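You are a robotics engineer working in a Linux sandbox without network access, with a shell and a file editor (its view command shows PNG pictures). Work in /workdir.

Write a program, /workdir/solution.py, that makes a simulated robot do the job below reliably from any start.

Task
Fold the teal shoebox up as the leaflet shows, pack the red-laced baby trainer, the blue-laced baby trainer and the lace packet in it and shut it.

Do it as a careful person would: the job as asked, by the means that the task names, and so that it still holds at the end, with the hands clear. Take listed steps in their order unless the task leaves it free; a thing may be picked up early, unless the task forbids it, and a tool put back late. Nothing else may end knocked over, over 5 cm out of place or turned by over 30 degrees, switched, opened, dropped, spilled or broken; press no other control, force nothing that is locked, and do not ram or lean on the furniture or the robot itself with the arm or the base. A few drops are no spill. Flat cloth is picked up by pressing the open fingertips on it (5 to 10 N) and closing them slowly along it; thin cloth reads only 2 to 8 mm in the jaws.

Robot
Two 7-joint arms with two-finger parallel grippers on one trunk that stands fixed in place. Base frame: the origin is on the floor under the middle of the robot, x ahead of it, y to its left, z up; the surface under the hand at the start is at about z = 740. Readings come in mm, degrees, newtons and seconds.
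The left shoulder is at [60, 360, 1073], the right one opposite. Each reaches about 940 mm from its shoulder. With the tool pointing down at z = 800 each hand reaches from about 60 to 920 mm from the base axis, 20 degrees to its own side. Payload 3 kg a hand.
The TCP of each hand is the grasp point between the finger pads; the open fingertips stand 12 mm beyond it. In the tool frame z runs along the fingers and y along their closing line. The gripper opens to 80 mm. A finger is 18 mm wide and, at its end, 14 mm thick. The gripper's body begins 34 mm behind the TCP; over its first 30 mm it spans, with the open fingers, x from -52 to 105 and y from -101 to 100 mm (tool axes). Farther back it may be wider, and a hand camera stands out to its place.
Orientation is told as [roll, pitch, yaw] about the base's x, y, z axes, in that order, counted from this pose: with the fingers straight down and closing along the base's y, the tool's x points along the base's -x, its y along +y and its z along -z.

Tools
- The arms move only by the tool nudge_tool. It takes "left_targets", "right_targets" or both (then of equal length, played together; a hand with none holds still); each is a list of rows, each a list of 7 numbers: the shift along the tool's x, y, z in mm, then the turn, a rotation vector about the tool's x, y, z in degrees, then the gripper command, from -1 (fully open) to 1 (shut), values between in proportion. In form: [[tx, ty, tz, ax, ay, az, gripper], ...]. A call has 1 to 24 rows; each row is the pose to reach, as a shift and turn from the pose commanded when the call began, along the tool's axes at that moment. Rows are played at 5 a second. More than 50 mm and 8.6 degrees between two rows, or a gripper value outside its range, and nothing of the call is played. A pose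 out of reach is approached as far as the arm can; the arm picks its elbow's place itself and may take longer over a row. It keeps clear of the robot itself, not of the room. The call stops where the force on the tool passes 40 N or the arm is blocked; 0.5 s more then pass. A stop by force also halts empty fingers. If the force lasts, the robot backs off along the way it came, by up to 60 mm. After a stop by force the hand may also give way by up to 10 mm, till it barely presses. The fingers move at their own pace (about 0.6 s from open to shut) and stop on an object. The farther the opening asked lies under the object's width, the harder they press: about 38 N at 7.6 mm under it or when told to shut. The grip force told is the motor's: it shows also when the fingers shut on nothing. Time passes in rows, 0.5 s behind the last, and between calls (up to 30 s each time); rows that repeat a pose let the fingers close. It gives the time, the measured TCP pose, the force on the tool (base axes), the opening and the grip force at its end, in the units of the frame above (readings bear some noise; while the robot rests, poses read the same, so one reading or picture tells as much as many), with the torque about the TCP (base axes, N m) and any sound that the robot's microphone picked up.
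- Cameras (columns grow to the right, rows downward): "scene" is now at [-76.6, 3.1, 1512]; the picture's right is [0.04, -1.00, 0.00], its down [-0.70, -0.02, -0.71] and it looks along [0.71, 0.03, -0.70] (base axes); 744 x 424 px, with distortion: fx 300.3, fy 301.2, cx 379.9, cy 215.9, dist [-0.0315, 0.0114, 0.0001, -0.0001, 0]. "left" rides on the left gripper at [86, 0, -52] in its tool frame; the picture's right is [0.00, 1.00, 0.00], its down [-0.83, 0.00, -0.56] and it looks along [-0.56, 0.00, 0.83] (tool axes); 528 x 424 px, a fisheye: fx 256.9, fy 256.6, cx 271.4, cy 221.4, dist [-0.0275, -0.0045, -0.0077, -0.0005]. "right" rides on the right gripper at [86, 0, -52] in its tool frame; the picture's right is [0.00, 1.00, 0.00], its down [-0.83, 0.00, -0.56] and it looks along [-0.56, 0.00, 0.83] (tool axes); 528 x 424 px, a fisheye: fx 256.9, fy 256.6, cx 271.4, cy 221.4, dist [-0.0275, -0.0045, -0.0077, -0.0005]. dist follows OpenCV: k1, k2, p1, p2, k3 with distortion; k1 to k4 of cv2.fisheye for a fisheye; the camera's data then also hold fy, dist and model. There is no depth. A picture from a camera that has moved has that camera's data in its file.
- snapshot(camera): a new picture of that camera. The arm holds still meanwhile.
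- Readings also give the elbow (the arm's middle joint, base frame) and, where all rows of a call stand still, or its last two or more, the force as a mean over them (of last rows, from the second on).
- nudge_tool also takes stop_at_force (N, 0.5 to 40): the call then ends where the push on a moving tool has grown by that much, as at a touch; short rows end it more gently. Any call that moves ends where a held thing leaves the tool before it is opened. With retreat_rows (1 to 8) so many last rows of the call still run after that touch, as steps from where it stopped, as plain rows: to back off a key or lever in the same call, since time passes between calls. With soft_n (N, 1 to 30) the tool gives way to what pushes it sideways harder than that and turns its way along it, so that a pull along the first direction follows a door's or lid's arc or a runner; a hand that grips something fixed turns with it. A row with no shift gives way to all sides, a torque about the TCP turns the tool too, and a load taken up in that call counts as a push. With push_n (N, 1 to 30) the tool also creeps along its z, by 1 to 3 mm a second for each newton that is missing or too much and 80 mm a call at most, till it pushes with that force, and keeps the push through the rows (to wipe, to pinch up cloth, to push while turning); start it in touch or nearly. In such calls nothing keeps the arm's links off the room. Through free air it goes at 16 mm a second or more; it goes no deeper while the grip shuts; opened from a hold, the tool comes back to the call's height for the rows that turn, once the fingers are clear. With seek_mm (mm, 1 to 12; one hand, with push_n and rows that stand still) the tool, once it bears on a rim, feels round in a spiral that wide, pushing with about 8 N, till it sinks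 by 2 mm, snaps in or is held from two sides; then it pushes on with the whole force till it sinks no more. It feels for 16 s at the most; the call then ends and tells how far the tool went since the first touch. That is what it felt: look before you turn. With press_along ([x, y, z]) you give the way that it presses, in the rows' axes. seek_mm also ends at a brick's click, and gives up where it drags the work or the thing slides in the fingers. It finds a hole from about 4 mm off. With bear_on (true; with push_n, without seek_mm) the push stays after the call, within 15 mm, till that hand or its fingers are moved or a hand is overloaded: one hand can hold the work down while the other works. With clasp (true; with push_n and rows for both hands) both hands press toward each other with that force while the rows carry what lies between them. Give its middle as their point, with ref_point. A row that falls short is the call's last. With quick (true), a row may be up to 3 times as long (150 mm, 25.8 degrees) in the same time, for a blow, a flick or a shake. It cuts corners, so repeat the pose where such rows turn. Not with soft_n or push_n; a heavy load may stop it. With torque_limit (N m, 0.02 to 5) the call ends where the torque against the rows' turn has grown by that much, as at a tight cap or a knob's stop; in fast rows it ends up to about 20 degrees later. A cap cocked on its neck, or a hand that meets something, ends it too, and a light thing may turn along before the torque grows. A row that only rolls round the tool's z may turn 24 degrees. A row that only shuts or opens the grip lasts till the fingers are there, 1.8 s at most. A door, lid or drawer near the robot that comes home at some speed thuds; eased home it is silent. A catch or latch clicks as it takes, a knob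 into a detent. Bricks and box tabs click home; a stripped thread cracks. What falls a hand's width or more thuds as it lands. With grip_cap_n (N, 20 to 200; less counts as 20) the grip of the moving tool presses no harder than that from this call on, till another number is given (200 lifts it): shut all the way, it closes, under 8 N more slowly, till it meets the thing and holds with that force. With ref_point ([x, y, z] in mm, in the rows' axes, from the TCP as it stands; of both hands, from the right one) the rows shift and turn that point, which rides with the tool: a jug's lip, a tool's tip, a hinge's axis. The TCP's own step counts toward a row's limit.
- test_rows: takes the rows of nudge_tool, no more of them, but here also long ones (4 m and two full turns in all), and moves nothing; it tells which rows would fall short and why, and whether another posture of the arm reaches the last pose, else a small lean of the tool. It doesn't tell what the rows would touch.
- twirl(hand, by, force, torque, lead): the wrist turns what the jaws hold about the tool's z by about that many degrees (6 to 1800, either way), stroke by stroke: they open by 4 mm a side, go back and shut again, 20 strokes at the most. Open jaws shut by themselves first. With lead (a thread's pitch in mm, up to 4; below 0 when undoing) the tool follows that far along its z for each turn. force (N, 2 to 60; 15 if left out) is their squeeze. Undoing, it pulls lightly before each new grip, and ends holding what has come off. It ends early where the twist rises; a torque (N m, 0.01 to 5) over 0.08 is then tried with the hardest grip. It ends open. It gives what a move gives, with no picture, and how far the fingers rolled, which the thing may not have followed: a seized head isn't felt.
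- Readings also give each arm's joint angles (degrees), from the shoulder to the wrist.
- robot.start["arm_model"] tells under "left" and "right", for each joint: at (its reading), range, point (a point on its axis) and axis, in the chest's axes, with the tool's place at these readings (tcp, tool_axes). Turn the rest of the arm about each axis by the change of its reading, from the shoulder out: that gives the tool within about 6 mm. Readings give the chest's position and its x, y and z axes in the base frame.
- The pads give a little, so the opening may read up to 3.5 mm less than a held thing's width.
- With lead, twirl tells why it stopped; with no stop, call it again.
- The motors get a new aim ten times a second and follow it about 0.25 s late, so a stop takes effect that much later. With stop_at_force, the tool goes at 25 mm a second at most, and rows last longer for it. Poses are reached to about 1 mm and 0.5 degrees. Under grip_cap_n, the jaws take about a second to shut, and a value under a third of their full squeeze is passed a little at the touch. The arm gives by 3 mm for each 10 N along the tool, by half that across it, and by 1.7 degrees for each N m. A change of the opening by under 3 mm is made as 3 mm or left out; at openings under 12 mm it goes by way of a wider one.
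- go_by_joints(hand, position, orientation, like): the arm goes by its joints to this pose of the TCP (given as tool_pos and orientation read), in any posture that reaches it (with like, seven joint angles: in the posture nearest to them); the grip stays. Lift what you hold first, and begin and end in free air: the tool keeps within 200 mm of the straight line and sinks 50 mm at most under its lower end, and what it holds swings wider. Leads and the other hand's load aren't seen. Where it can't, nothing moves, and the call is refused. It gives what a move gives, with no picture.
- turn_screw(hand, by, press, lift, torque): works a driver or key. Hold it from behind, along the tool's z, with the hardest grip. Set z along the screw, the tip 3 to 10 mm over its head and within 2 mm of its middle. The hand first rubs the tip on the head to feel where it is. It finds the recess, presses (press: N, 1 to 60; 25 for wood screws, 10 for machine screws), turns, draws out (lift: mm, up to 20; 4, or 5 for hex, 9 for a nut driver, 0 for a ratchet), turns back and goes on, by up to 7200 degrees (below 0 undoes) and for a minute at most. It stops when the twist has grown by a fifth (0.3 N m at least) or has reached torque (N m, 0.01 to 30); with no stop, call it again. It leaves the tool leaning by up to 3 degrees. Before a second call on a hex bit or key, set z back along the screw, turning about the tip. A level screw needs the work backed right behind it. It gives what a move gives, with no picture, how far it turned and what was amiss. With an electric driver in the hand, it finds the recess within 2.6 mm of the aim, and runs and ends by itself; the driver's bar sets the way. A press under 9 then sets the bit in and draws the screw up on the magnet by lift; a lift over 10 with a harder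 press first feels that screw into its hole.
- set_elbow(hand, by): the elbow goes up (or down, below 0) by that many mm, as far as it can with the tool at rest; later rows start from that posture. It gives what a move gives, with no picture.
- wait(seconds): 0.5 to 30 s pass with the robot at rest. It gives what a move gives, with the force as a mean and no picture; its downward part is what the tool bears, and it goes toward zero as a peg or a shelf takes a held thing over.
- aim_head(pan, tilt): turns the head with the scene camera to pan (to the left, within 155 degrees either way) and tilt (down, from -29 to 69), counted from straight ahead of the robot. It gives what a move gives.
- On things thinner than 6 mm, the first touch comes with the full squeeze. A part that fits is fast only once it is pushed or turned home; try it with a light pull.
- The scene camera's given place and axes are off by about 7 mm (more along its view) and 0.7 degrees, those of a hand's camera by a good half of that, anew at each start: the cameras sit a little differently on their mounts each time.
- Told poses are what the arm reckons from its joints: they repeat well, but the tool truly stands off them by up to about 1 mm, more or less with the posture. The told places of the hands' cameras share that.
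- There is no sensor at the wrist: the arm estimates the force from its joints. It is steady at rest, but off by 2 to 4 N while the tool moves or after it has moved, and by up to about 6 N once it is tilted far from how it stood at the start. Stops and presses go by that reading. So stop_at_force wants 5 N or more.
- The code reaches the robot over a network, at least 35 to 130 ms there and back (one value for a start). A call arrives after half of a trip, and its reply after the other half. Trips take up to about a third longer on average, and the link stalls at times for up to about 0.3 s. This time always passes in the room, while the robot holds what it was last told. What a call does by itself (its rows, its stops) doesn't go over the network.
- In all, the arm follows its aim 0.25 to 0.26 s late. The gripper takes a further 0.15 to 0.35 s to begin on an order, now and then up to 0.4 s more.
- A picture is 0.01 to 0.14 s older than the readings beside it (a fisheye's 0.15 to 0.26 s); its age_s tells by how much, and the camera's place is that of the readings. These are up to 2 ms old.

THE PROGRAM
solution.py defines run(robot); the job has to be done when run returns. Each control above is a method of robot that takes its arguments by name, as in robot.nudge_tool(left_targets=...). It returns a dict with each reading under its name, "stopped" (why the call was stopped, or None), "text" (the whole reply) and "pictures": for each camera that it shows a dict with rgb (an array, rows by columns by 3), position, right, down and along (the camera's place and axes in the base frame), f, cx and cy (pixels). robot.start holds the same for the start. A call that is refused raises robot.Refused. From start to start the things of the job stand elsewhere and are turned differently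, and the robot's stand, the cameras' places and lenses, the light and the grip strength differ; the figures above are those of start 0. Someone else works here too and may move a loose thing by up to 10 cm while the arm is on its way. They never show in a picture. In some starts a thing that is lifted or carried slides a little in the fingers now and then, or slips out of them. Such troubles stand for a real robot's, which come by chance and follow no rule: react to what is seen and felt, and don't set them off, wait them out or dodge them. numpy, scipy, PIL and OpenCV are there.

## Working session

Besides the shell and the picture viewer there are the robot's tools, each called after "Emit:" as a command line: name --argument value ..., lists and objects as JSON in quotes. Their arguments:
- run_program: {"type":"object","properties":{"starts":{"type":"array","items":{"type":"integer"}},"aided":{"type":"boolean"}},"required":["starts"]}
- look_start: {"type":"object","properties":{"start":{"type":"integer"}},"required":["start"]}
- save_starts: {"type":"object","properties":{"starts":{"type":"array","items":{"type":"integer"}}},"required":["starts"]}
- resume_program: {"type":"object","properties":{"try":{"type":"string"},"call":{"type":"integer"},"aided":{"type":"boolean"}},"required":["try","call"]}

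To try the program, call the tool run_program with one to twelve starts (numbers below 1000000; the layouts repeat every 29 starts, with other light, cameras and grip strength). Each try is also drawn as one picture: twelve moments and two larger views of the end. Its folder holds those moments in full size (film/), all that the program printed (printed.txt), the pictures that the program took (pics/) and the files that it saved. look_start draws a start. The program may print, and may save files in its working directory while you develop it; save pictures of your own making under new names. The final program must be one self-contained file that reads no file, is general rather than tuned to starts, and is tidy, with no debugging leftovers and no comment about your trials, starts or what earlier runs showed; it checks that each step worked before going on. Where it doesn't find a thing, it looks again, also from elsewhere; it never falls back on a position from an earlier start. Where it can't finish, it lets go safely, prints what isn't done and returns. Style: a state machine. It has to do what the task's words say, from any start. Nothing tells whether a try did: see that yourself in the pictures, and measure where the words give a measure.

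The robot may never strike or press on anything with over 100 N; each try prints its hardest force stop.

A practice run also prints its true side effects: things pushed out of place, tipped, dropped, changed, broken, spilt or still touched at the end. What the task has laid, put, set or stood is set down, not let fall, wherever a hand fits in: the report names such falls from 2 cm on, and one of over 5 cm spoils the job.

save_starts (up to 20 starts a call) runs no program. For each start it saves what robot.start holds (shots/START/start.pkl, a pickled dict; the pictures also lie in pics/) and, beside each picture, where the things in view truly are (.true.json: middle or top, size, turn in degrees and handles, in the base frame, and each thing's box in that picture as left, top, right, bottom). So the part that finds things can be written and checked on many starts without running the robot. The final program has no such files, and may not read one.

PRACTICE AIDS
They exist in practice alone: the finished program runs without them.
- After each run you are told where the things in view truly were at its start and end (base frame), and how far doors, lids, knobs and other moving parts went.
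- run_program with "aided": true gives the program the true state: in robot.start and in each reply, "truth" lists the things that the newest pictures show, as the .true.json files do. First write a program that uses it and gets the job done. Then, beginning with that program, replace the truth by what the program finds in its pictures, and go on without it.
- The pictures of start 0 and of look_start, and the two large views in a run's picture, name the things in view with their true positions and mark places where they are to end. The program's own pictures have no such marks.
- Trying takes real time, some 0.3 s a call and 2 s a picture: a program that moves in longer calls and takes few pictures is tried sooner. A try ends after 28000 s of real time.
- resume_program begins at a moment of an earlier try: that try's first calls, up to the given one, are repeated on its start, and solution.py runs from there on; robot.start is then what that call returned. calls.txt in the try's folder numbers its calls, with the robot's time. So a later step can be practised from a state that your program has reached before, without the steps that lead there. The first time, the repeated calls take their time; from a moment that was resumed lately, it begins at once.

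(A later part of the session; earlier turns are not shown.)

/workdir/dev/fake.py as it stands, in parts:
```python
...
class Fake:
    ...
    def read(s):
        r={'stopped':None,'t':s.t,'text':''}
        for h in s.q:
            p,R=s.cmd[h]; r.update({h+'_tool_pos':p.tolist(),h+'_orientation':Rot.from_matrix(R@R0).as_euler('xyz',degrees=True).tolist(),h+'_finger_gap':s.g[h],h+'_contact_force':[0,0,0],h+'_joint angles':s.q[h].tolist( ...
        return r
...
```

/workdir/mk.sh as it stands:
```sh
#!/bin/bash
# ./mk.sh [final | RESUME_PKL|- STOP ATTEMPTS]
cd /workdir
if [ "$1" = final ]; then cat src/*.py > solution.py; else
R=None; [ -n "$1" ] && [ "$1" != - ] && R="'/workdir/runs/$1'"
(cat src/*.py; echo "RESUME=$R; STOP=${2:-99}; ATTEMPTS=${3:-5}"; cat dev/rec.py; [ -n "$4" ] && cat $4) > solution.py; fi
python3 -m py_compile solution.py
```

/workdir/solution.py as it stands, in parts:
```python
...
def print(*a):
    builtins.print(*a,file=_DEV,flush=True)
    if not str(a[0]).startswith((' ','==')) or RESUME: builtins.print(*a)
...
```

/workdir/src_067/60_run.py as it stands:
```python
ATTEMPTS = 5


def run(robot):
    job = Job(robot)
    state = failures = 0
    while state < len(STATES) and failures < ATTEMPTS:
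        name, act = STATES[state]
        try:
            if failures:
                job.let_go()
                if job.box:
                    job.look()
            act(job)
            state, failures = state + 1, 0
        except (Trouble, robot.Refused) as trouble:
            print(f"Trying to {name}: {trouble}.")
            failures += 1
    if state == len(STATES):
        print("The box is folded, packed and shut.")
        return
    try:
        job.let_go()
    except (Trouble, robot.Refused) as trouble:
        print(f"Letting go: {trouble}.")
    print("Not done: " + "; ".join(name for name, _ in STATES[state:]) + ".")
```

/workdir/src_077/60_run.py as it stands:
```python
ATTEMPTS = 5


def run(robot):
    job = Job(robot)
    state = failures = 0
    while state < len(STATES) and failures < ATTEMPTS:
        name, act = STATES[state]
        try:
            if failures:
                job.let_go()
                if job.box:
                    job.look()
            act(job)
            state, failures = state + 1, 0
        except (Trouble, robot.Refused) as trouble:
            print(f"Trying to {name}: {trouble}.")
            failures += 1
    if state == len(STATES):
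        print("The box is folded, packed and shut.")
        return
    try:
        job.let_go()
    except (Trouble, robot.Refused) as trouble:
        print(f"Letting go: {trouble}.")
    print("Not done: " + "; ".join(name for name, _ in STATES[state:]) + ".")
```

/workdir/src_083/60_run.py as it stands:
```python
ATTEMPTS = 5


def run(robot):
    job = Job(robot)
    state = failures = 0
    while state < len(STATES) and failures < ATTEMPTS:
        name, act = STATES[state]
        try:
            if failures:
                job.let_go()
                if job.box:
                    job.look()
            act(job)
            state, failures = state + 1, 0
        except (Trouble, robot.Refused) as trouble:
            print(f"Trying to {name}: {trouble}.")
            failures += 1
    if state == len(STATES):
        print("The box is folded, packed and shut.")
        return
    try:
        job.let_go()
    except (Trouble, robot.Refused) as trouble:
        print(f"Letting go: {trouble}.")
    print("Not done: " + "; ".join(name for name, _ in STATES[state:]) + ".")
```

```bash
cd /workdir && ./mk.sh final && wc -l solution.py && python3 -m pyflakes solution.py 2>&1 | head
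```

```text
1610 solution.py
python3.13: No module named pyflakes
```

```bash
cd /workdir && cat src/50_job.py | head -520
```

```text
SIDE = {"left": "L", "right": "R"}


class Job:
    """The states of the job. Each acts on the box as last seen, and ends with a look that checks its work."""

    def __init__(self, robot):
        self.arms = Arms(robot)
        self.eyes = Eyes(robot, self.arms)
        self.moves = Moves(self.arms)
        self.box = None
        self.goods = []         # those that lie on the board
        self.places = {}        # where across the box the packed ones lie
        self.aims = {}          # the creases being worked on, and the angles they are to have

    def look(self, at=None, hands=HANDS):
        """Find the box, expected `at` a place, with the creases being worked on folded or not."""
        at = at or self.box
        before = Box(at.origin, at.yaw, {**dict.fromkeys(self.aims, 0), **self.box.folds})
        self.box = self.eyes.box(*([before.changed(**self.aims)] if self.aims else []), before, hands=hands)

    def check(self, slack=25):
        """Look whether the creases being worked on are folded."""
        self.look()
        for name, angle in self.aims.items():
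            if self.box.folds[name] < angle - slack:
                raise Trouble(f"the crease '{name}' is not folded far enough")
        self.aims = {}

    def angle(self, crease):
        return self.box.folds.get(crease, 0)

    def spots(self, aheads, asides):
        """Places for the box with its front to the robot, the preferred ones first."""
        edge = self.eyes.edge
        return [Frame(edge((ahead, aside, 0)), edge.yaw - 90) for aside in asides for ahead in aheads]

    @staticmethod
    def room(place, low, high, goods):
        """How far the goods are from the rectangle `low` to `high` of that place; below zero if they are in it."""
        points = place.local(np.vstack([good.points() for good in goods] or [np.full((1, 3), 1e4)]))[:, :2]
        beyond = np.maximum(np.array(low) - points, points - high)
        return (np.linalg.norm(np.maximum(beyond, 0), axis=1) + np.minimum(beyond.max(1), 0)).min()

    def roomy(self, places, low, high, clear, goods=None):
        """The first place whose rectangle is `clear` mm off the goods, else the roomiest."""
        return max(places, key=lambda place: min(clear, self.room(place, low, high, goods or self.goods)))

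    def at(self, goal, near, straight):
        return np.linalg.norm(self.box.origin - goal.origin) < near and abs(wrap(self.box.yaw - goal.yaw)) < straight

    def bring(self, goal, near=18, straight=5):
        """Carry the box by its front wall, unless it stands there already."""
        if not self.at(goal, near, straight):
            if not -125 < wrap(self.box.yaw) < 25:
                raise Trouble("the box's front wall is out of reach")
            self.moves.carry(self.box, goal)
            self.look(goal)
            if not self.at(goal, near, straight):
                raise Trouble("the box has not come along")

    def drag(self, goal_for, near, straight):
        """Drag the flat blank stroke by stroke, with a look after each."""
        for _ in range(25):
            goal = goal_for(self.box)
            if np.linalg.norm(goal(HUB) - self.box(HUB)) < near and abs(wrap(goal.yaw - self.box.yaw)) < straight:
                return
            self.moves.stroke(self.box, goal, self.eyes.edge)
            views = [self.eyes.view(hand) for hand in HANDS]
            self.box = self.eyes.best([self.box.centred(views)], views)
        raise Trouble("the blank does not follow the fingertips")

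    def over_edge(self):
        """The place where the blank's left side juts over the table's edge, so that a finger gets under it."""
        return Frame(self.eyes.edge((32, -30, 0)), self.eyes.edge.yaw)

    def survey(self):
        self.box = self.eyes.survey()
        self.goods = self.eyes.goods()
        self.look()

    def front_wall(self):
        goal = self.over_edge()
        if self.angle("front") > 40:
            return self.check()
        if abs(wrap(self.box.yaw - goal.yaw)) > 12:
            hub = self.roomy(self.spots((135, 120, 105), (0, -25, 25, -50, 50)), (0, 0), (0, 0), 245).origin

            def about(yaw):
                return Frame(hub - turn(UP, yaw) @ HUB, yaw)

            self.drag(lambda now: about(now.yaw), 25, 180)
            self.drag(lambda now: about(goal.yaw), 40, 8)
        self.drag(lambda now: goal, 3.5, 1.2)
        self.look()
        if not self.at(goal, 8, 2.5):
            raise Trouble("the blank is not at the table's edge")
        self.aims = dict(front=65)
        self.moves.fold_front(self.box)
        self.check()

    def back_wall(self):
        self.bring(self.over_edge(), 7, 2.5)
        self.aims = dict(back=84, lid=2, tuck=8, Lbe=-12, Rbe=-12)
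        self.moves.fold_back(self.box)
        self.check()

    def ears(self, hand):
        self.bring(self.roomy(self.spots((105, 90), (100, 75, 50, 25)), (-205, -130), (205, 120), 10))
        self.aims = {"front": 60, "back": 65, SIDE[hand] + "fe": 88, SIDE[hand] + "be": 86}
        self.moves.fold_ears(hand, self.box)
        self.check()

    def side_wall(self, hand):
        asides = (100, 75, 50) if hand == "right" else (-40, -20)
        places = self.spots((105, 90), asides)
        if self.at(places[0], 55, 5) and hand == "right":
            places.insert(0, self.box)
        self.bring(self.roomy(places, (-250, -62), (250 if hand == "right" else 100, 62), 10))
        self.moves.pinch_front(OTHER[hand], self.box)
        if self.angle("back") < 86 and hand == "right":
            self.moves.right_back_wall(hand, self.box)
        if self.angle(SIDE[hand] + "out") < 70:
            self.arms.clicks = 0
        self.aims = {"front": 90, "back": 89, **{SIDE[hand] + name: 90 for name in ("fe", "be", "out", "top", "in")}}
        self.moves.roll_side(hand, self.box)
        self.moves.lock_side(hand, self.box)
        if self.angle("lid") > 6:
            self.moves.right_lid(hand, self.box)
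            self.box = self.box.changed(lid=1)
        self.moves.leave_front(OTHER[hand], self.box)
        self.check()

    def outside(self, good):
        return np.any(abs(self.box.local(good.origin)[:2]) > (85, 56))

    def find(self, name):
        """The thing of that name on the board, looked for from several sides."""
        for lookout in ((290, 150, -90), (140, 80, -90), (330, 260, -90), (200, 200, 60)):
            self.goods = [good for good in self.eyes.goods(*lookout) if self.outside(good)]
            for wanted in aliases(name):
                for good in self.goods:
                    if good.name == wanted:
                        return Good(name, good.origin, good.yaw, good.lie)
        raise Trouble(f"the {name} is not to be seen")

    def passable(self, goal):
        """Whether the folded box can slide there without pushing one of the goods."""
        rooms = [self.room(Frame(origin, goal.yaw), (-87, -58), (87, 58), self.goods)
                 for origin in np.linspace(self.box.origin, goal.origin, 12)]
        return min(rooms) > min(rooms[0], 8) - 2

    def make_room(self, good):
        """Slide the box so that the hand, turned any way over the thing, clears the upright lid."""
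        ahead, aside, _ = self.eyes.edge.local(self.box.origin)
        places = [self.box] * int(65 < ahead < 150 and abs(aside) < 170 and abs(wrap(self.box.yaw + 90)) < 10)
        places += filter(self.passable, self.spots((105, 80, 130), (0, 35, -35, 70, -70, 100, -100, 150, -150)))
        goal = self.roomy(places or [self.box], (-127, -40), (127, 60), 105, [good])
        if goal is not self.box:
            self.moves.slide("left" if self.box.local(goal.origin)[0] < 0 else "right", self.box, goal)
            self.look(goal)

    def over(self, hand, good, height):
        """Waypoints that turn the hand over the thing, its camera on the side of the grip, or as near so as it can."""
        ends = (0, 180) if good.name == PACKET else (0,)
        for askew in (0, 8, -8, 16, -16, 24, -24):
            for end in sorted(ends, key=lambda end: abs(wrap(good.yaw + end + 90))):
                turned = Good(good.name, good.origin, good.yaw + end, good.lie)
                ways = self.arms.turning(hand, turned.way((0, GRIP, height), attitude(askew - 90), 60, 30))
                if ways:
                    return turned, ways
        raise Trouble(f"the {good.name} is out of reach")

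    def take(self, hand, good):
        """Come down on the thing in steps, looking anew at each, and grip it."""
        arms, heights = self.arms, [265, 120, 62]
        for _ in range(8):
            good, ways = self.over(hand, good, heights[0])
            arms.go(hand, *ways, Way())
            seen = good if heights[0] == 265 else self.eyes.again(hand, good)
            if seen is None:
                raise Trouble(f"the {good.name} is no longer where it was")
            steady = np.linalg.norm(seen.origin - good.origin) < 12
            good = Good(good.name, seen.origin, seen.yaw, seen.lie)
            if steady and len(heights) == 1:
                break
            if not steady:
                arms.go(hand, Way(np.array([*arms.aim[hand][0][:2], BOARD + 120]), step=25))
                if np.linalg.norm(np.maximum(abs(self.box.local(good.origin)[:2] - (0, 10)) - (127, 50), 0)) < 125:
                    raise Trouble(f"the {good.name} has come too near the box")
            heights = heights[1:] if steady else [120, 62]
        else:
            raise Trouble(f"the {good.name} does not stay in its place")
        height = good.grip_height()
        good, ways = self.over(hand, good, 62)
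        grip = Way(ways[-1].position - (62 - height) * UP, ways[-1].axes, step=5)
        if arms.go(hand, *ways, grip, stop_at_force=9):
            raise Trouble(f"the fingers have met the {good.name} too early")
        arms.go(hand, Way(gap=0), grip_cap_n=20)
        if not 12 < arms.gap(hand) < 46:
            raise Trouble(f"the {good.name} is not between the fingers")
        arms.laden = hand
        if good.pitch:
            self.goods.append(good)
            raise Trouble(f"the {good.name} rests on something and has to be set down level first")
        return Load(self.eyes, hand, good, good.way((0, GRIP, height), DOWN))

    def stage(self, hand):
        """Waypoints that carry what the hand holds over a free spot of the board, unless it is over one."""
        side, here = self.box.side(hand), Frame(self.arms.position(hand), 0)
        across, along, height = side.local(here.origin)
        at_box = abs(across) < 200 and along < 70
        if not at_box and self.room(here, (0, 0), (0, 0), self.goods) > 80:
            return []
        places = [Frame(side((u, v, 0)), 0) for u in (265, 320) for v in (-10, 60, 130, 200)]
        place = side.local(self.roomy(places, (0, 0), (0, 0), 85).origin)
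        height = max(120, height + 25) if at_box else max(85, height)
        round_lid = [(200, GRIP - 5, height)] if at_box else [(265, 130, height)] * int(along > 130)
        return [Way(side((across, along, height)), step=12), *(Way(side(point), step=25) for point in round_lid),
                Way(side((*place[:2], 85)), step=20)]

    def release(self, hand, gap):
        self.arms.laden = None
        self.arms.go(hand, Way(gap=gap), Way(), Way(), grip_cap_n=200)

    def put_in(self, load):
        """Carry the thing, low over the board and round the lid, into the box."""
        arms, box, hand, name = self.arms, self.box, load.hand, load.good.name
        side, carried = box.side(hand), arms.aim[hand][0][2] - BOARD + 24
        free = -np.sign(self.places[RED]) if name == BLUE else side.mirror
        opening = max(load.good.width + 7, arms.gap(hand) + 8)
        across = AISLE if name == PACKET else free * (54 - opening / 2)
        arms.go(hand, arms.shift(hand, 24 * UP, 8))
        if side.local(arms.aim[hand][0])[1] > 130:
            arms.go(hand, Way(side((265, 130, carried)), step=25))
        route = arms.turning(hand, side.way((265, -30, carried), DOWN, 0, 25))
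        if not route:
            raise Trouble(f"the {name} cannot be turned toward the box")
        arms.go(hand, *route, Way())
        over = 70 - load.corners()[:, 2].min()
        arms.go(hand, side.way((170, GRIP - 2, over), DOWN, 0, 20), box.way((across, GRIP - 2, over), DOWN, 0, 20))
        corners = load.corners()
        along, sole = 2.5 - (corners[:, 1].min() + corners[:, 1].max()) / 2, corners[:, 2].min()
        if not arms.go(hand, box.way((across, along, over - 5), DOWN, 0, 4), box.way((across, along, 49 - sole), DOWN, 0, 4),
                       Way(), stop_at_force=8):
            load.corners()
        bottom = box.way((across, along, max(28, CARD - sole - 1)), DOWN, 0, 4)
        for _ in range(2):
            arms.go(hand, bottom, stop_at_force=7)
            if arms.position(hand)[2] < bottom.position[2] + 6:
                break
        else:
            raise Trouble(f"the {name} does not go down into the box")
        self.release(hand, opening)
        arms.go(hand, box.way((across, along, 110), DOWN, step=14), side.way(BESIDE, DOWN, step=40))

    def lift_out(self, name, ends):
        """Take a thing that lies on the box or askew in it by its front part, and set it down on the board."""
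        arms, (front, back) = self.arms, ends
        hand = "left" if front[0] < 0 else "right"
        side, point = self.box.side(hand), np.array([front[0], front[1] + 8, max(28, front[2] + 4)])
        axes = attitude(np.clip(wrap(np.degrees(np.arctan2(back[1] - front[1], back[0] - front[0])) - 90, 180), -30, 30) - 90)
        self.moves.stand_aside(OTHER[hand], self.box)
        arms.go(hand, side.way((200, -40, 265), DOWN, 44, 40), side.way((200, -40, 140), DOWN, 44, 40),
                self.box.way((*point[:2], 140), axes, 44, 30), self.box.way(point + 35 * UP, axes, 44, 20))
        arms.go(hand, self.box.way(point, axes, 44, 4), stop_at_force=10)
        arms.go(hand, Way(gap=0), grip_cap_n=20)
        arms.laden = hand
        self.let_go()
        self.look()

    def packed(self, name):
        """Whether the last look showed the thing lying in its place: a trainer along a side, the packet between them."""
        ends = self.eyes.at_box(name, self.box)
        if ends is None:
            return False
        across, _, height = ends.T
        self.places[name] = across.mean()
        if name == PACKET:
            return max(abs(across - AISLE)) < 22 and max(height) < 32
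        apart = name == RED or abs(self.places[BLUE] - self.places[RED]) > 55
        return apart and min(across * np.sign(across[0])) > 22 and np.ptp(across) < 22 and max(height) < 42

    def pack(self, name):
        if self.packed(name):
            return
        ends = self.eyes.at_box(name, self.box)
        if ends is not None:
            self.lift_out(name, ends)
        good = self.find(name)
        self.make_room(good)
        hand = "left" if self.box.local(good.origin)[0] < 0 else "right"
        self.moves.stand_aside(OTHER[hand], self.box)
        self.goods = [other for other in self.goods if np.linalg.norm(other.origin - good.origin) > 1]
        self.put_in(self.take(hand, good))
        self.look()
        if not self.packed(name):
            raise Trouble(f"the {name} does not lie in its place")

    def spread(self):
        self.moves.stand_aside("left", self.box)
        self.moves.spread_trainers("right", self.box, (self.places[RED] + self.places[BLUE]) / 2)
        self.look()
        if not (self.packed(RED) and self.packed(BLUE)) or abs(self.places[RED] - self.places[BLUE]) < 80:
            raise Trouble("the trainers have not made room")

    def wings(self):
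        """One hand holds the lid while the other folds a wing. The left one ends holding the lid by its wing."""
        moves, goal = self.moves, self.spots((105,), (0,))[0]
        if not self.at(goal, 45, 8):
            moves.slide("right", self.box, goal)
            self.look(goal)
        self.aims = dict(Lwing=100, Rwing=92)
        moves.stand_aside("left", self.box)
        moves.pinch_tuck("right", self.box)
        moves.fold_wing("left", self.box)
        moves.leave_tuck("right")
        moves.fold_wing("right", self.box)
        moves.leave_wing("right", self.box)
        self.box, self.aims = self.box.changed(Lwing=170, Rwing=92), {}
        self.look(hands=("right",))

    def glance(self, **folds):
        """Follow a small slide of the box with the left camera, from where it is."""
        seen = self.box.changed(**folds).fitted([self.eyes.view("left")])
        if self.at(seen, 16, 8):
            self.box = Box(seen.origin, seen.yaw, self.box.folds)

    def take_ridge(self):
        """The right hand folds the tuck and takes the lid by its ridge, the left holds the box. The lid's angle then."""
        moves = self.moves
        if self.angle("tuck") > 40:
            lid = np.clip(self.angle("lid") + 5, 33, 57)
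            moves.steady("left", self.box)
            moves.catch_tuck("right", self.box, lid)
            return lid
        if self.arms.gap("left") > 30:
            moves.fold_wing("left", self.box)
        moves.fold_tuck("right", self.box)
        moves.leave_wing("left", self.box)
        self.glance(lid=1, tuck=100, Lwing=103)
        moves.steady("left", self.box)
        return 0

    def lid(self):
        moves, lid = self.moves, self.angle("lid")
        if lid > 84:
            return
        self.box, self.aims = self.box.changed(Lwing=100), dict(lid=89, tuck=90)
        if lid > 63:
            moves.stand_aside("left", self.box)
            moves.over_lid("right", self.box)
        else:
            lid = self.take_ridge()
            moves.lower_lid("right", self.box, lid)
            moves.leave_wall("left", self.box)
        moves.press_lid("right", self.box, lid)
        self.check(slack=5)

    def let_go(self):
        """Set down what a hand still holds, and take both hands out of the way."""
        arms, hand = self.arms, self.arms.laden
        arms.resync()
        arms.laden = None
        if hand and arms.gap(hand) > 8:
            arms.go(hand, *self.stage(hand), Way())
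            arms.go(hand, Way(np.array([*arms.aim[hand][0][:2], BOARD + 19]), step=5), stop_at_force=12)
            self.release(hand, 64)
        self.moves.withdraw()


STATES = [
    ("find the blank", Job.survey),
    ("raise the front wall", Job.front_wall),
    ("raise the back wall", Job.back_wall),
    ("fold the left ears in", lambda job: job.ears("left")),
    ("fold the right ears in", lambda job: job.ears("right")),
    ("roll and lock the right wall", lambda job: job.side_wall("right")),
    ("roll and lock the left wall", lambda job: job.side_wall("left")),
    ("pack the red-laced trainer", lambda job: job.pack(RED)),
    ("pack the blue-laced trainer", lambda job: job.pack(BLUE)),
    ("make room between the trainers", Job.spread),
    ("pack the lace packet", lambda job: job.pack(PACKET)),
    ("fold the wings in", Job.wings),
    ("shut the lid", Job.lid),
]
```

```bash
cd /workdir && cat src/60_run.py && head -60 solution.py && python3 - <<'E'
import ast,re
s=open('solution.py').read()
t=ast.parse(s)
names=set()
for n in ast.walk(t):
    if isinstance(n,(ast.FunctionDef,ast.ClassDef)): names.add(n.name)
for n in t.body:
    if isinstance(n,ast.Assign):
        for g in n.targets:
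            for x in ast.walk(g):
                if isinstance(x,ast.Name): names.add(x.id)
    if isinstance(n,(ast.Import,ast.ImportFrom)):
        for a in n.names: names.add(a.asname or a.name)
for k in sorted(names):
    c=len(re.findall(r'\b'+re.escape(k)+r'\b',s))
    if c<2: print('unused',k)
print([ (i+1,l) for i,l in enumerate(s.splitlines()) if re.search(r'open\(|pickle|truth|imwrite|print\(|start \d|trial|\brun \d',l)])
print(max(len(l) for l in s.splitlines()))
E
```

```text
ATTEMPTS = 7


def run(robot):
    job = Job(robot)
    state = failures = 0
    while state < len(STATES) and failures < ATTEMPTS:
        name, act = STATES[state]
        try:
            if failures:
                job.let_go()
                if job.box:
                    job.look()
            act(job)
            state, failures = state + 1, 0
        except (Trouble, robot.Refused) as trouble:
            print(f"Trying to {name}: {trouble}.")
            failures += 1
    if state == len(STATES):
        print("The box is folded, packed and shut.")
        return
    try:
        job.let_go()
    except (Trouble, robot.Refused) as trouble:
        print(f"Letting go: {trouble}.")
    print("Not done: " + "; ".join(name for name, _ in STATES[state:]) + ".")
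"""Folds the teal shoebox from its flat blank, packs two baby trainers and a lace packet in it and shuts it.

A state machine (STATES, at the end) runs the steps. Each one works on the box as the hand cameras last saw it and checks its
own work; a step that fails is tried again after the hands have let go and looked anew. Lengths are in mm, angles in degrees.
"""
import cv2
import numpy as np
from scipy.spatial.transform import Rotation

HANDS = ("left", "right")
OTHER = {"left": "right", "right": "left"}
UP = np.array([0.0, 0.0, 1.0])
TIP = 12.2          # fingertips beyond the TCP
FINGER = 12.4       # thickness of a fingertip
CARD = 1.6
BOARD = 746.0       # height of the board that the things lie on


class Trouble(Exception):
    """A step did not go as it should."""


def turn(axis, degrees):
    axis = np.asarray(axis, float)
    return Rotation.from_rotvec(axis / np.linalg.norm(axis) * np.radians(degrees)).as_matrix()


def wrap(degrees, period=360.0):
    return (degrees + period / 2) % period - period / 2


def heading(degrees):
    return np.array([np.cos(np.radians(degrees)), np.sin(np.radians(degrees)), 0.0])


def attitude(camera, toward=0.0, lean=0.0):
    """Tool axes: fingers down, the camera's side at heading `camera`, the wrist leaning `toward`."""
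    return turn(heading(toward + 90), lean) @ turn(UP, camera) @ np.diag([1.0, -1.0, -1.0])


DOWN = attitude(-90)


def foremost(axes, direction, gap=0.0, finger=0):
    """The point (tool frame) that leads in `direction`, of both fingertips or of one (finger = 1 or -1)."""
    faces = (finger * gap / 2 if finger else -gap / 2 - FINGER, (finger or 1) * (gap / 2 + FINGER))
    corners = np.array([(x, y, TIP) for x in (-9, 9) for y in faces])
    ahead = axes.T @ np.asarray(direction, float) / np.linalg.norm(direction)
    reach = corners @ ahead
    middle = np.average(corners, axis=0, weights=np.exp((reach - reach.max()) / 5))
    return middle + ahead * (reach.max() - middle @ ahead)


class Frame:
    """A level frame on the board. With mirror = -1 its first axis is reversed."""

    def __init__(self, origin, yaw, mirror=1):
        self.origin = np.array(origin, float)
        self.yaw = wrap(float(yaw))
        self.mirror = mirror
unused __call__
unused run
[(885, '            print(f"A stroke ends early: {trouble}.")'), (1063, '                print(f"A push on the wall ends early: {trouble}.")'), (1601, '            print(f"Trying to {name}: {trouble}.")'), (1604, '        print("The box is folded, packed and shut.")'), (1609, '        print(f"Letting go: {trouble}.")'), (1610, '    print("Not done: " + "; ".join(name for name, _ in STATES[state:]) + ".")')]
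130
```

```bash
cd /workdir && rm -rf src_097 && cp -r src src_097 && md5sum solution.py
```

```text
7e96e412871a760abac75d0b36c5f3ba  solution.py
```

Emit:
run_program --starts '[1029,1030,1031,1032,1033,1034,1035,1036,1037,1038,1039,1040]'

```text
start 1029: the program ran to its end; ended at 761 s after 426 calls; force stops 0; side effects: none; picture: runs/097_start1029/film.png
truly, at the start (base frame, mm): teal shoebox middle [534.0, -9.0, 747.0], turned -90.0 degrees; red-laced baby trainer middle [749.0, 172.0, 766.0], turned -87.0 degrees; teal shoebox inside top [538.0, -9.0, 748.0], turned -90.0 degrees; blue-laced baby trainer middle [724.0, -235.0, 766.0], turned 25.0 degrees; lace packet middle [465.0, -259.0, 755.0], turned 115.0 degrees; teal shoebox right inner wall middle [534.0, -185.0, 747.0], turned to -0.0 degrees (shut 90.0, open 0.0); teal shoebox left inner wall middle [533.0, 166.0, 747.0], turned to -0.0 degrees (shut 90.0, open 0.0); teal shoebox right wall top middle [534.0, -155.0, 747.0], turned to -0.0 degrees (shut 90.0, open 0.0); teal shoebox left back ear middle [616.0, 99.0, 747.0], turned to 0.0 degrees (shut 90.0, open 0.0); teal shoebox left wall top middle [533.0, 136.0, 747.0], turned to -0.0 degrees (shut 90.0, open 0.0); teal shoebox left lid wing middle [703.0, 90.0, 747.0], turned to 0.0 degrees (shut 90.0, open 0.0); teal shoebox right outer wall middle [534.0, -124.0, 747.0], turned to 0.0 degrees (shut 90.0, open 0.0); teal shoebox left outer wall middle [533.0, 105.0, 747.0], turned to 0.0 degrees (shut 90.0, open 0.0); teal shoebox right front ear middle [451.0, -118.0, 747.0], turned to -0.0 degrees (shut 90.0, open 0.0); teal shoebox right back ear middle [617.0, -117.0, 747.0], turned to 0.0 degrees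 (shut 90.0, open 0.0); teal shoebox left front ear middle [450.0, 98.0, 747.0], turned to -0.0 degrees (shut 90.0, open 0.0)
truly, at the end (base frame, mm): teal shoebox left wall top middle [501.0, 114.0, 804.0], turned to 88.6 degrees (shut 90.0, open 0.0); teal shoebox right wall top middle [515.0, -53.0, 804.0], turned to 88.4 degrees (shut 90.0, open 0.0); teal shoebox right lid wing middle [514.0, -47.0, 781.0], turned to 90.0 degrees (shut 90.0, open 0.0); teal shoebox left lid wing middle [501.0, 104.0, 781.0], turned to 99.5 degrees (shut 90.0, open 0.0); teal shoebox left outer wall middle [501.0, 116.0, 776.0], turned to 89.6 degrees (shut 90.0, open 0.0); teal shoebox right outer wall middle [516.0, -55.0, 776.0], turned to 89.5 degrees (shut 90.0, open 0.0); teal shoebox left inner wall middle [501.0, 111.0, 776.0], turned to 91.3 degrees (shut 90.0, open 0.0); teal shoebox right inner wall middle [515.0, -50.0, 776.0], turned to 90.8 degrees (shut 90.0, open 0.0); teal shoebox lid middle [508.0, 30.0, 802.0], turned to 91.1 degrees (shut 90.0, open 0.0); teal shoebox front wall middle [452.0, 25.0, 775.0], turned to 89.4 degrees (shut 90.0, open 0.0); packing kit board middle [609.0, -9.0, 743.0], turned -90.0 degrees
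truly, parts that move: teal shoebox right inner wall turns from 90 (shut) to 0 (open) degrees: -0 at the start, -0 to 104.6 on the way, 90.8 at the end; teal shoebox left inner wall turns from 90 (shut) to 0 (open) degrees: -0 at the start, -0 to 100.2 on the way, 91.3 at the end; teal shoebox right wall top turns from 90 (shut) to 0 (open) degrees: -0 at the start, -0.2 to 100 on the way, 88.4 at the end; teal shoebox left back ear turns from 90 (shut) to 0 (open) degrees: 0 at the start, -29.2 to 163.3 on the way, 89.5 at the end; teal shoebox left wall top turns from 90 (shut) to 0 (open) degrees: -0 at the start, -0.1 to 103.5 on the way, 88.6 at the end; teal shoebox left lid wing turns from 90 (shut) to 0 (open) degrees: 0 at the start, 0 to 172 on the way, 99.5 at the end; teal shoebox right outer wall turns from 90 (shut) to 0 (open) degrees: 0 at the start, -3 to 90.5 on the way, 89.5 at the end; teal shoebox left outer wall turns from 90 (shut) to 0 (open) degrees: 0 at the start, -2.5 to 90.5 on the way, 89.6 at the end
The box is folded, packed and shut.

start 1030: the program ran to its end; ended at 787 s after 446 calls; force stops 0; side effects: none; picture: runs/097_start1030/film.png
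truly, at the start (base frame, mm): teal shoebox middle [649.0, 63.0, 747.0], turned 160.0 degrees; red-laced baby trainer middle [703.0, 267.0, 766.0], turned -26.0 degrees; teal shoebox inside top [648.0, 59.0, 748.0], turned 160.0 degrees; blue-laced baby trainer middle [808.0, -276.0, 766.0], turned 139.0 degrees; lace packet middle [682.0, -329.0, 755.0], turned 151.0 degrees; teal shoebox tuck flap middle [564.0, -170.0, 747.0], turned to 0.0 degrees (shut 90.0, open 0.0); teal shoebox right lid wing middle [498.0, -63.0, 747.0], turned to 0.0 degrees (shut 90.0, open 0.0); teal shoebox lid middle [592.0, -95.0, 747.0], turned to 0.0 degrees (shut 90.0, open 0.0); teal shoebox left lid wing middle [684.0, -130.0, 747.0], turned to 0.0 degrees (shut 90.0, open 0.0); teal shoebox right front ear middle [576.0, 178.0, 747.0], turned to -0.0 degrees (shut 90.0, open 0.0); teal shoebox right back ear middle [519.0, 22.0, 747.0], turned to 0.0 degrees (shut 90.0, open 0.0); teal shoebox front wall middle [678.0, 142.0, 747.0], turned to 0.0 degrees (shut 90.0, open 0.0); teal shoebox back wall middle [620.0, -16.0, 747.0], turned to -0.0 degrees (shut 90.0, open 0.0); teal shoebox right outer wall middle [541.0, 102.0, 747.0], turned to 0.0 degrees (shut 90.0, open 0.0); teal shoebox right wall top middle [512.0, 113.0, 747.0], turned to -0.0 degrees (shut 90.0, open 0.0); teal shoebox right inner wall middle [484.0, 123.0, 747.0], turned to -0.0 degrees (shut 90.0, open 0.0)
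truly, at the end (base frame, mm): teal shoebox right wall top middle [567.0, -127.0, 804.0], turned to 89.5 degrees (shut 90.0, open 0.0); teal shoebox left wall top middle [550.0, 40.0, 804.0], turned to 88.0 degrees (shut 90.0, open 0.0); teal shoebox right lid wing middle [566.0, -120.0, 781.0], turned to 91.5 degrees (shut 90.0, open 0.0); teal shoebox right outer wall middle [568.0, -129.0, 776.0], turned to 89.5 degrees (shut 90.0, open 0.0); teal shoebox left lid wing middle [550.0, 29.0, 781.0], turned to 101.1 degrees (shut 90.0, open 0.0); teal shoebox right inner wall middle [567.0, -124.0, 776.0], turned to 89.8 degrees (shut 90.0, open 0.0); teal shoebox left outer wall middle [550.0, 42.0, 776.0], turned to 89.5 degrees (shut 90.0, open 0.0); teal shoebox left inner wall middle [550.0, 37.0, 776.0], turned to 91.6 degrees (shut 90.0, open 0.0); teal shoebox lid middle [559.0, -44.0, 802.0], turned to 91.3 degrees (shut 90.0, open 0.0); teal shoebox front wall middle [503.0, -50.0, 775.0], turned to 89.6 degrees (shut 90.0, open 0.0); packing kit board middle [661.0, 25.0, 743.0], turned -90.0 degrees
truly, parts that move: teal shoebox tuck flap turns from 90 (shut) to 0 (open) degrees: 0 at the start, -2.2 to 114 on the way, 88 at the end; teal shoebox right lid wing turns from 90 (shut) to 0 (open) degrees: 0 at the start, 0 to 172 on the way, 91.5 at the end; teal shoebox lid turns from 90 (shut) to 0 (open) degrees: 0 at the start, 0 to 91.5 on the way, 91.3 at the end; teal shoebox left lid wing turns from 90 (shut) to 0 (open) degrees: 0 at the start, 0 to 172 on the way, 101.1 at the end; teal shoebox right front ear turns from 90 (shut) to 0 (open) degrees: -0 at the start, -0 to 172 on the way, 89.5 at the end; teal shoebox right back ear turns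 from 90 (shut) to 0 (open) degrees: 0 at the start, -28.8 to 163.5 on the way, 89.5 at the end; teal shoebox front wall turns from 90 (shut) to 0 (open) degrees: 0 at the start, 0 to 126.3 on the way, 89.6 at the end; teal shoebox back wall turns from 90 (shut) to 0 (open) degrees: -0 at the start, -0.1 to 154.6 on the way, 91 at the end
The box is folded, packed and shut.

start 1031: the program ran to its end; ended at 770 s after 435 calls; force stops 0; side effects: none; picture: runs/097_start1031/film.png
truly, at the start (base frame, mm): teal shoebox middle [587.0, 24.0, 747.0], turned -103.0 degrees; red-laced baby trainer middle [775.0, 270.0, 766.0], turned 122.0 degrees; teal shoebox inside top [591.0, 23.0, 748.0], turned -103.0 degrees; blue-laced baby trainer middle [742.0, -293.0, 766.0], turned 157.0 degrees; lace packet middle [598.0, -260.0, 755.0], turned -52.0 degrees; teal shoebox left inner wall middle [628.0, 195.0, 747.0], turned to -0.0 degrees (shut 90.0, open 0.0); teal shoebox left wall top middle [621.0, 165.0, 747.0], turned to -0.0 degrees (shut 90.0, open 0.0); teal shoebox left outer wall middle [614.0, 135.0, 747.0], turned to 0.0 degrees (shut 90.0, open 0.0); teal shoebox left front ear middle [532.0, 148.0, 747.0], turned to -0.0 degrees (shut 90.0, open 0.0); teal shoebox right inner wall middle [547.0, -147.0, 747.0], turned to -0.0 degrees (shut 90.0, open 0.0); teal shoebox left back ear middle [693.0, 110.0, 747.0], turned to 0.0 degrees (shut 90.0, open 0.0); teal shoebox right wall top middle [554.0, -117.0, 747.0], turned to -0.0 degrees (shut 90.0, open 0.0); teal shoebox right outer wall middle [561.0, -87.0, 747.0], turned to 0.0 degrees (shut 90.0, open 0.0); teal shoebox right back ear middle [643.0, -100.0, 747.0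], turned to 0.0 degrees (shut 90.0, open 0.0); teal shoebox front wall middle [505.0, 43.0, 747.0], turned to 0.0 degrees (shut 90.0, open 0.0); teal shoebox right front ear middle [482.0, -62.0, 747.0], turned to -0.0 degrees (shut 90.0, open 0.0)
truly, at the end (base frame, mm): teal shoebox right wall top middle [568.0, -60.0, 804.0], turned to 87.7 degrees (shut 90.0, open 0.0); teal shoebox left wall top middle [555.0, 107.0, 804.0], turned to 88.4 degrees (shut 90.0, open 0.0); teal shoebox right lid wing middle [567.0, -53.0, 781.0], turned to 92.4 degrees (shut 90.0, open 0.0); teal shoebox left lid wing middle [555.0, 98.0, 781.0], turned to 97.7 degrees (shut 90.0, open 0.0); teal shoebox right outer wall middle [569.0, -62.0, 776.0], turned to 89.5 degrees (shut 90.0, open 0.0); teal shoebox left outer wall middle [555.0, 110.0, 776.0], turned to 89.6 degrees (shut 90.0, open 0.0); teal shoebox right inner wall middle [568.0, -57.0, 776.0], turned to 91.6 degrees (shut 90.0, open 0.0); teal shoebox left inner wall middle [556.0, 105.0, 776.0], turned to 91.8 degrees (shut 90.0, open 0.0); teal shoebox lid middle [562.0, 24.0, 802.0], turned to 91.1 degrees (shut 90.0, open 0.0); teal shoebox front wall middle [506.0, 20.0, 775.0], turned to 89.3 degrees (shut 90.0, open 0.0); packing kit board middle [668.0, -11.0, 743.0], turned -90.0 degrees
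truly, parts that move: teal shoebox left inner wall turns from 90 (shut) to 0 (open) degrees: -0 at the start, -0 to 97.2 on the way, 91.8 at the end; teal shoebox left wall top turns from 90 (shut) to 0 (open) degrees: -0 at the start, -0.1 to 103.7 on the way, 88.4 at the end; teal shoebox left outer wall turns from 90 (shut) to 0 (open) degrees: 0 at the start, -2.9 to 90.5 on the way, 89.6 at the end; teal shoebox left front ear turns from 90 (shut) to 0 (open) degrees: -0 at the start, -0 to 172 on the way, 89.5 at the end; teal shoebox right inner wall turns from 90 (shut) to 0 (open) degrees: -0 at the start, -0 to 99.3 on the way, 91.6 at the end; teal shoebox left back ear turns from 90 (shut) to 0 (open) degrees: 0 at the start, -29.7 to 163.8 on the way, 89.5 at the end; teal shoebox right wall top turns from 90 (shut) to 0 (open) degrees: -0 at the start, -0.1 to 95.3 on the way, 87.7 at the end; teal shoebox right outer wall turns from 90 (shut) to 0 (open) degrees: 0 at the start, -2.3 to 90.5 on the way, 89.5 at the end
The box is folded, packed and shut.

start 1032: the program ran to its end; ended at 685 s after 392 calls; force stops 0; side effects: none; picture: runs/097_start1032/film.png
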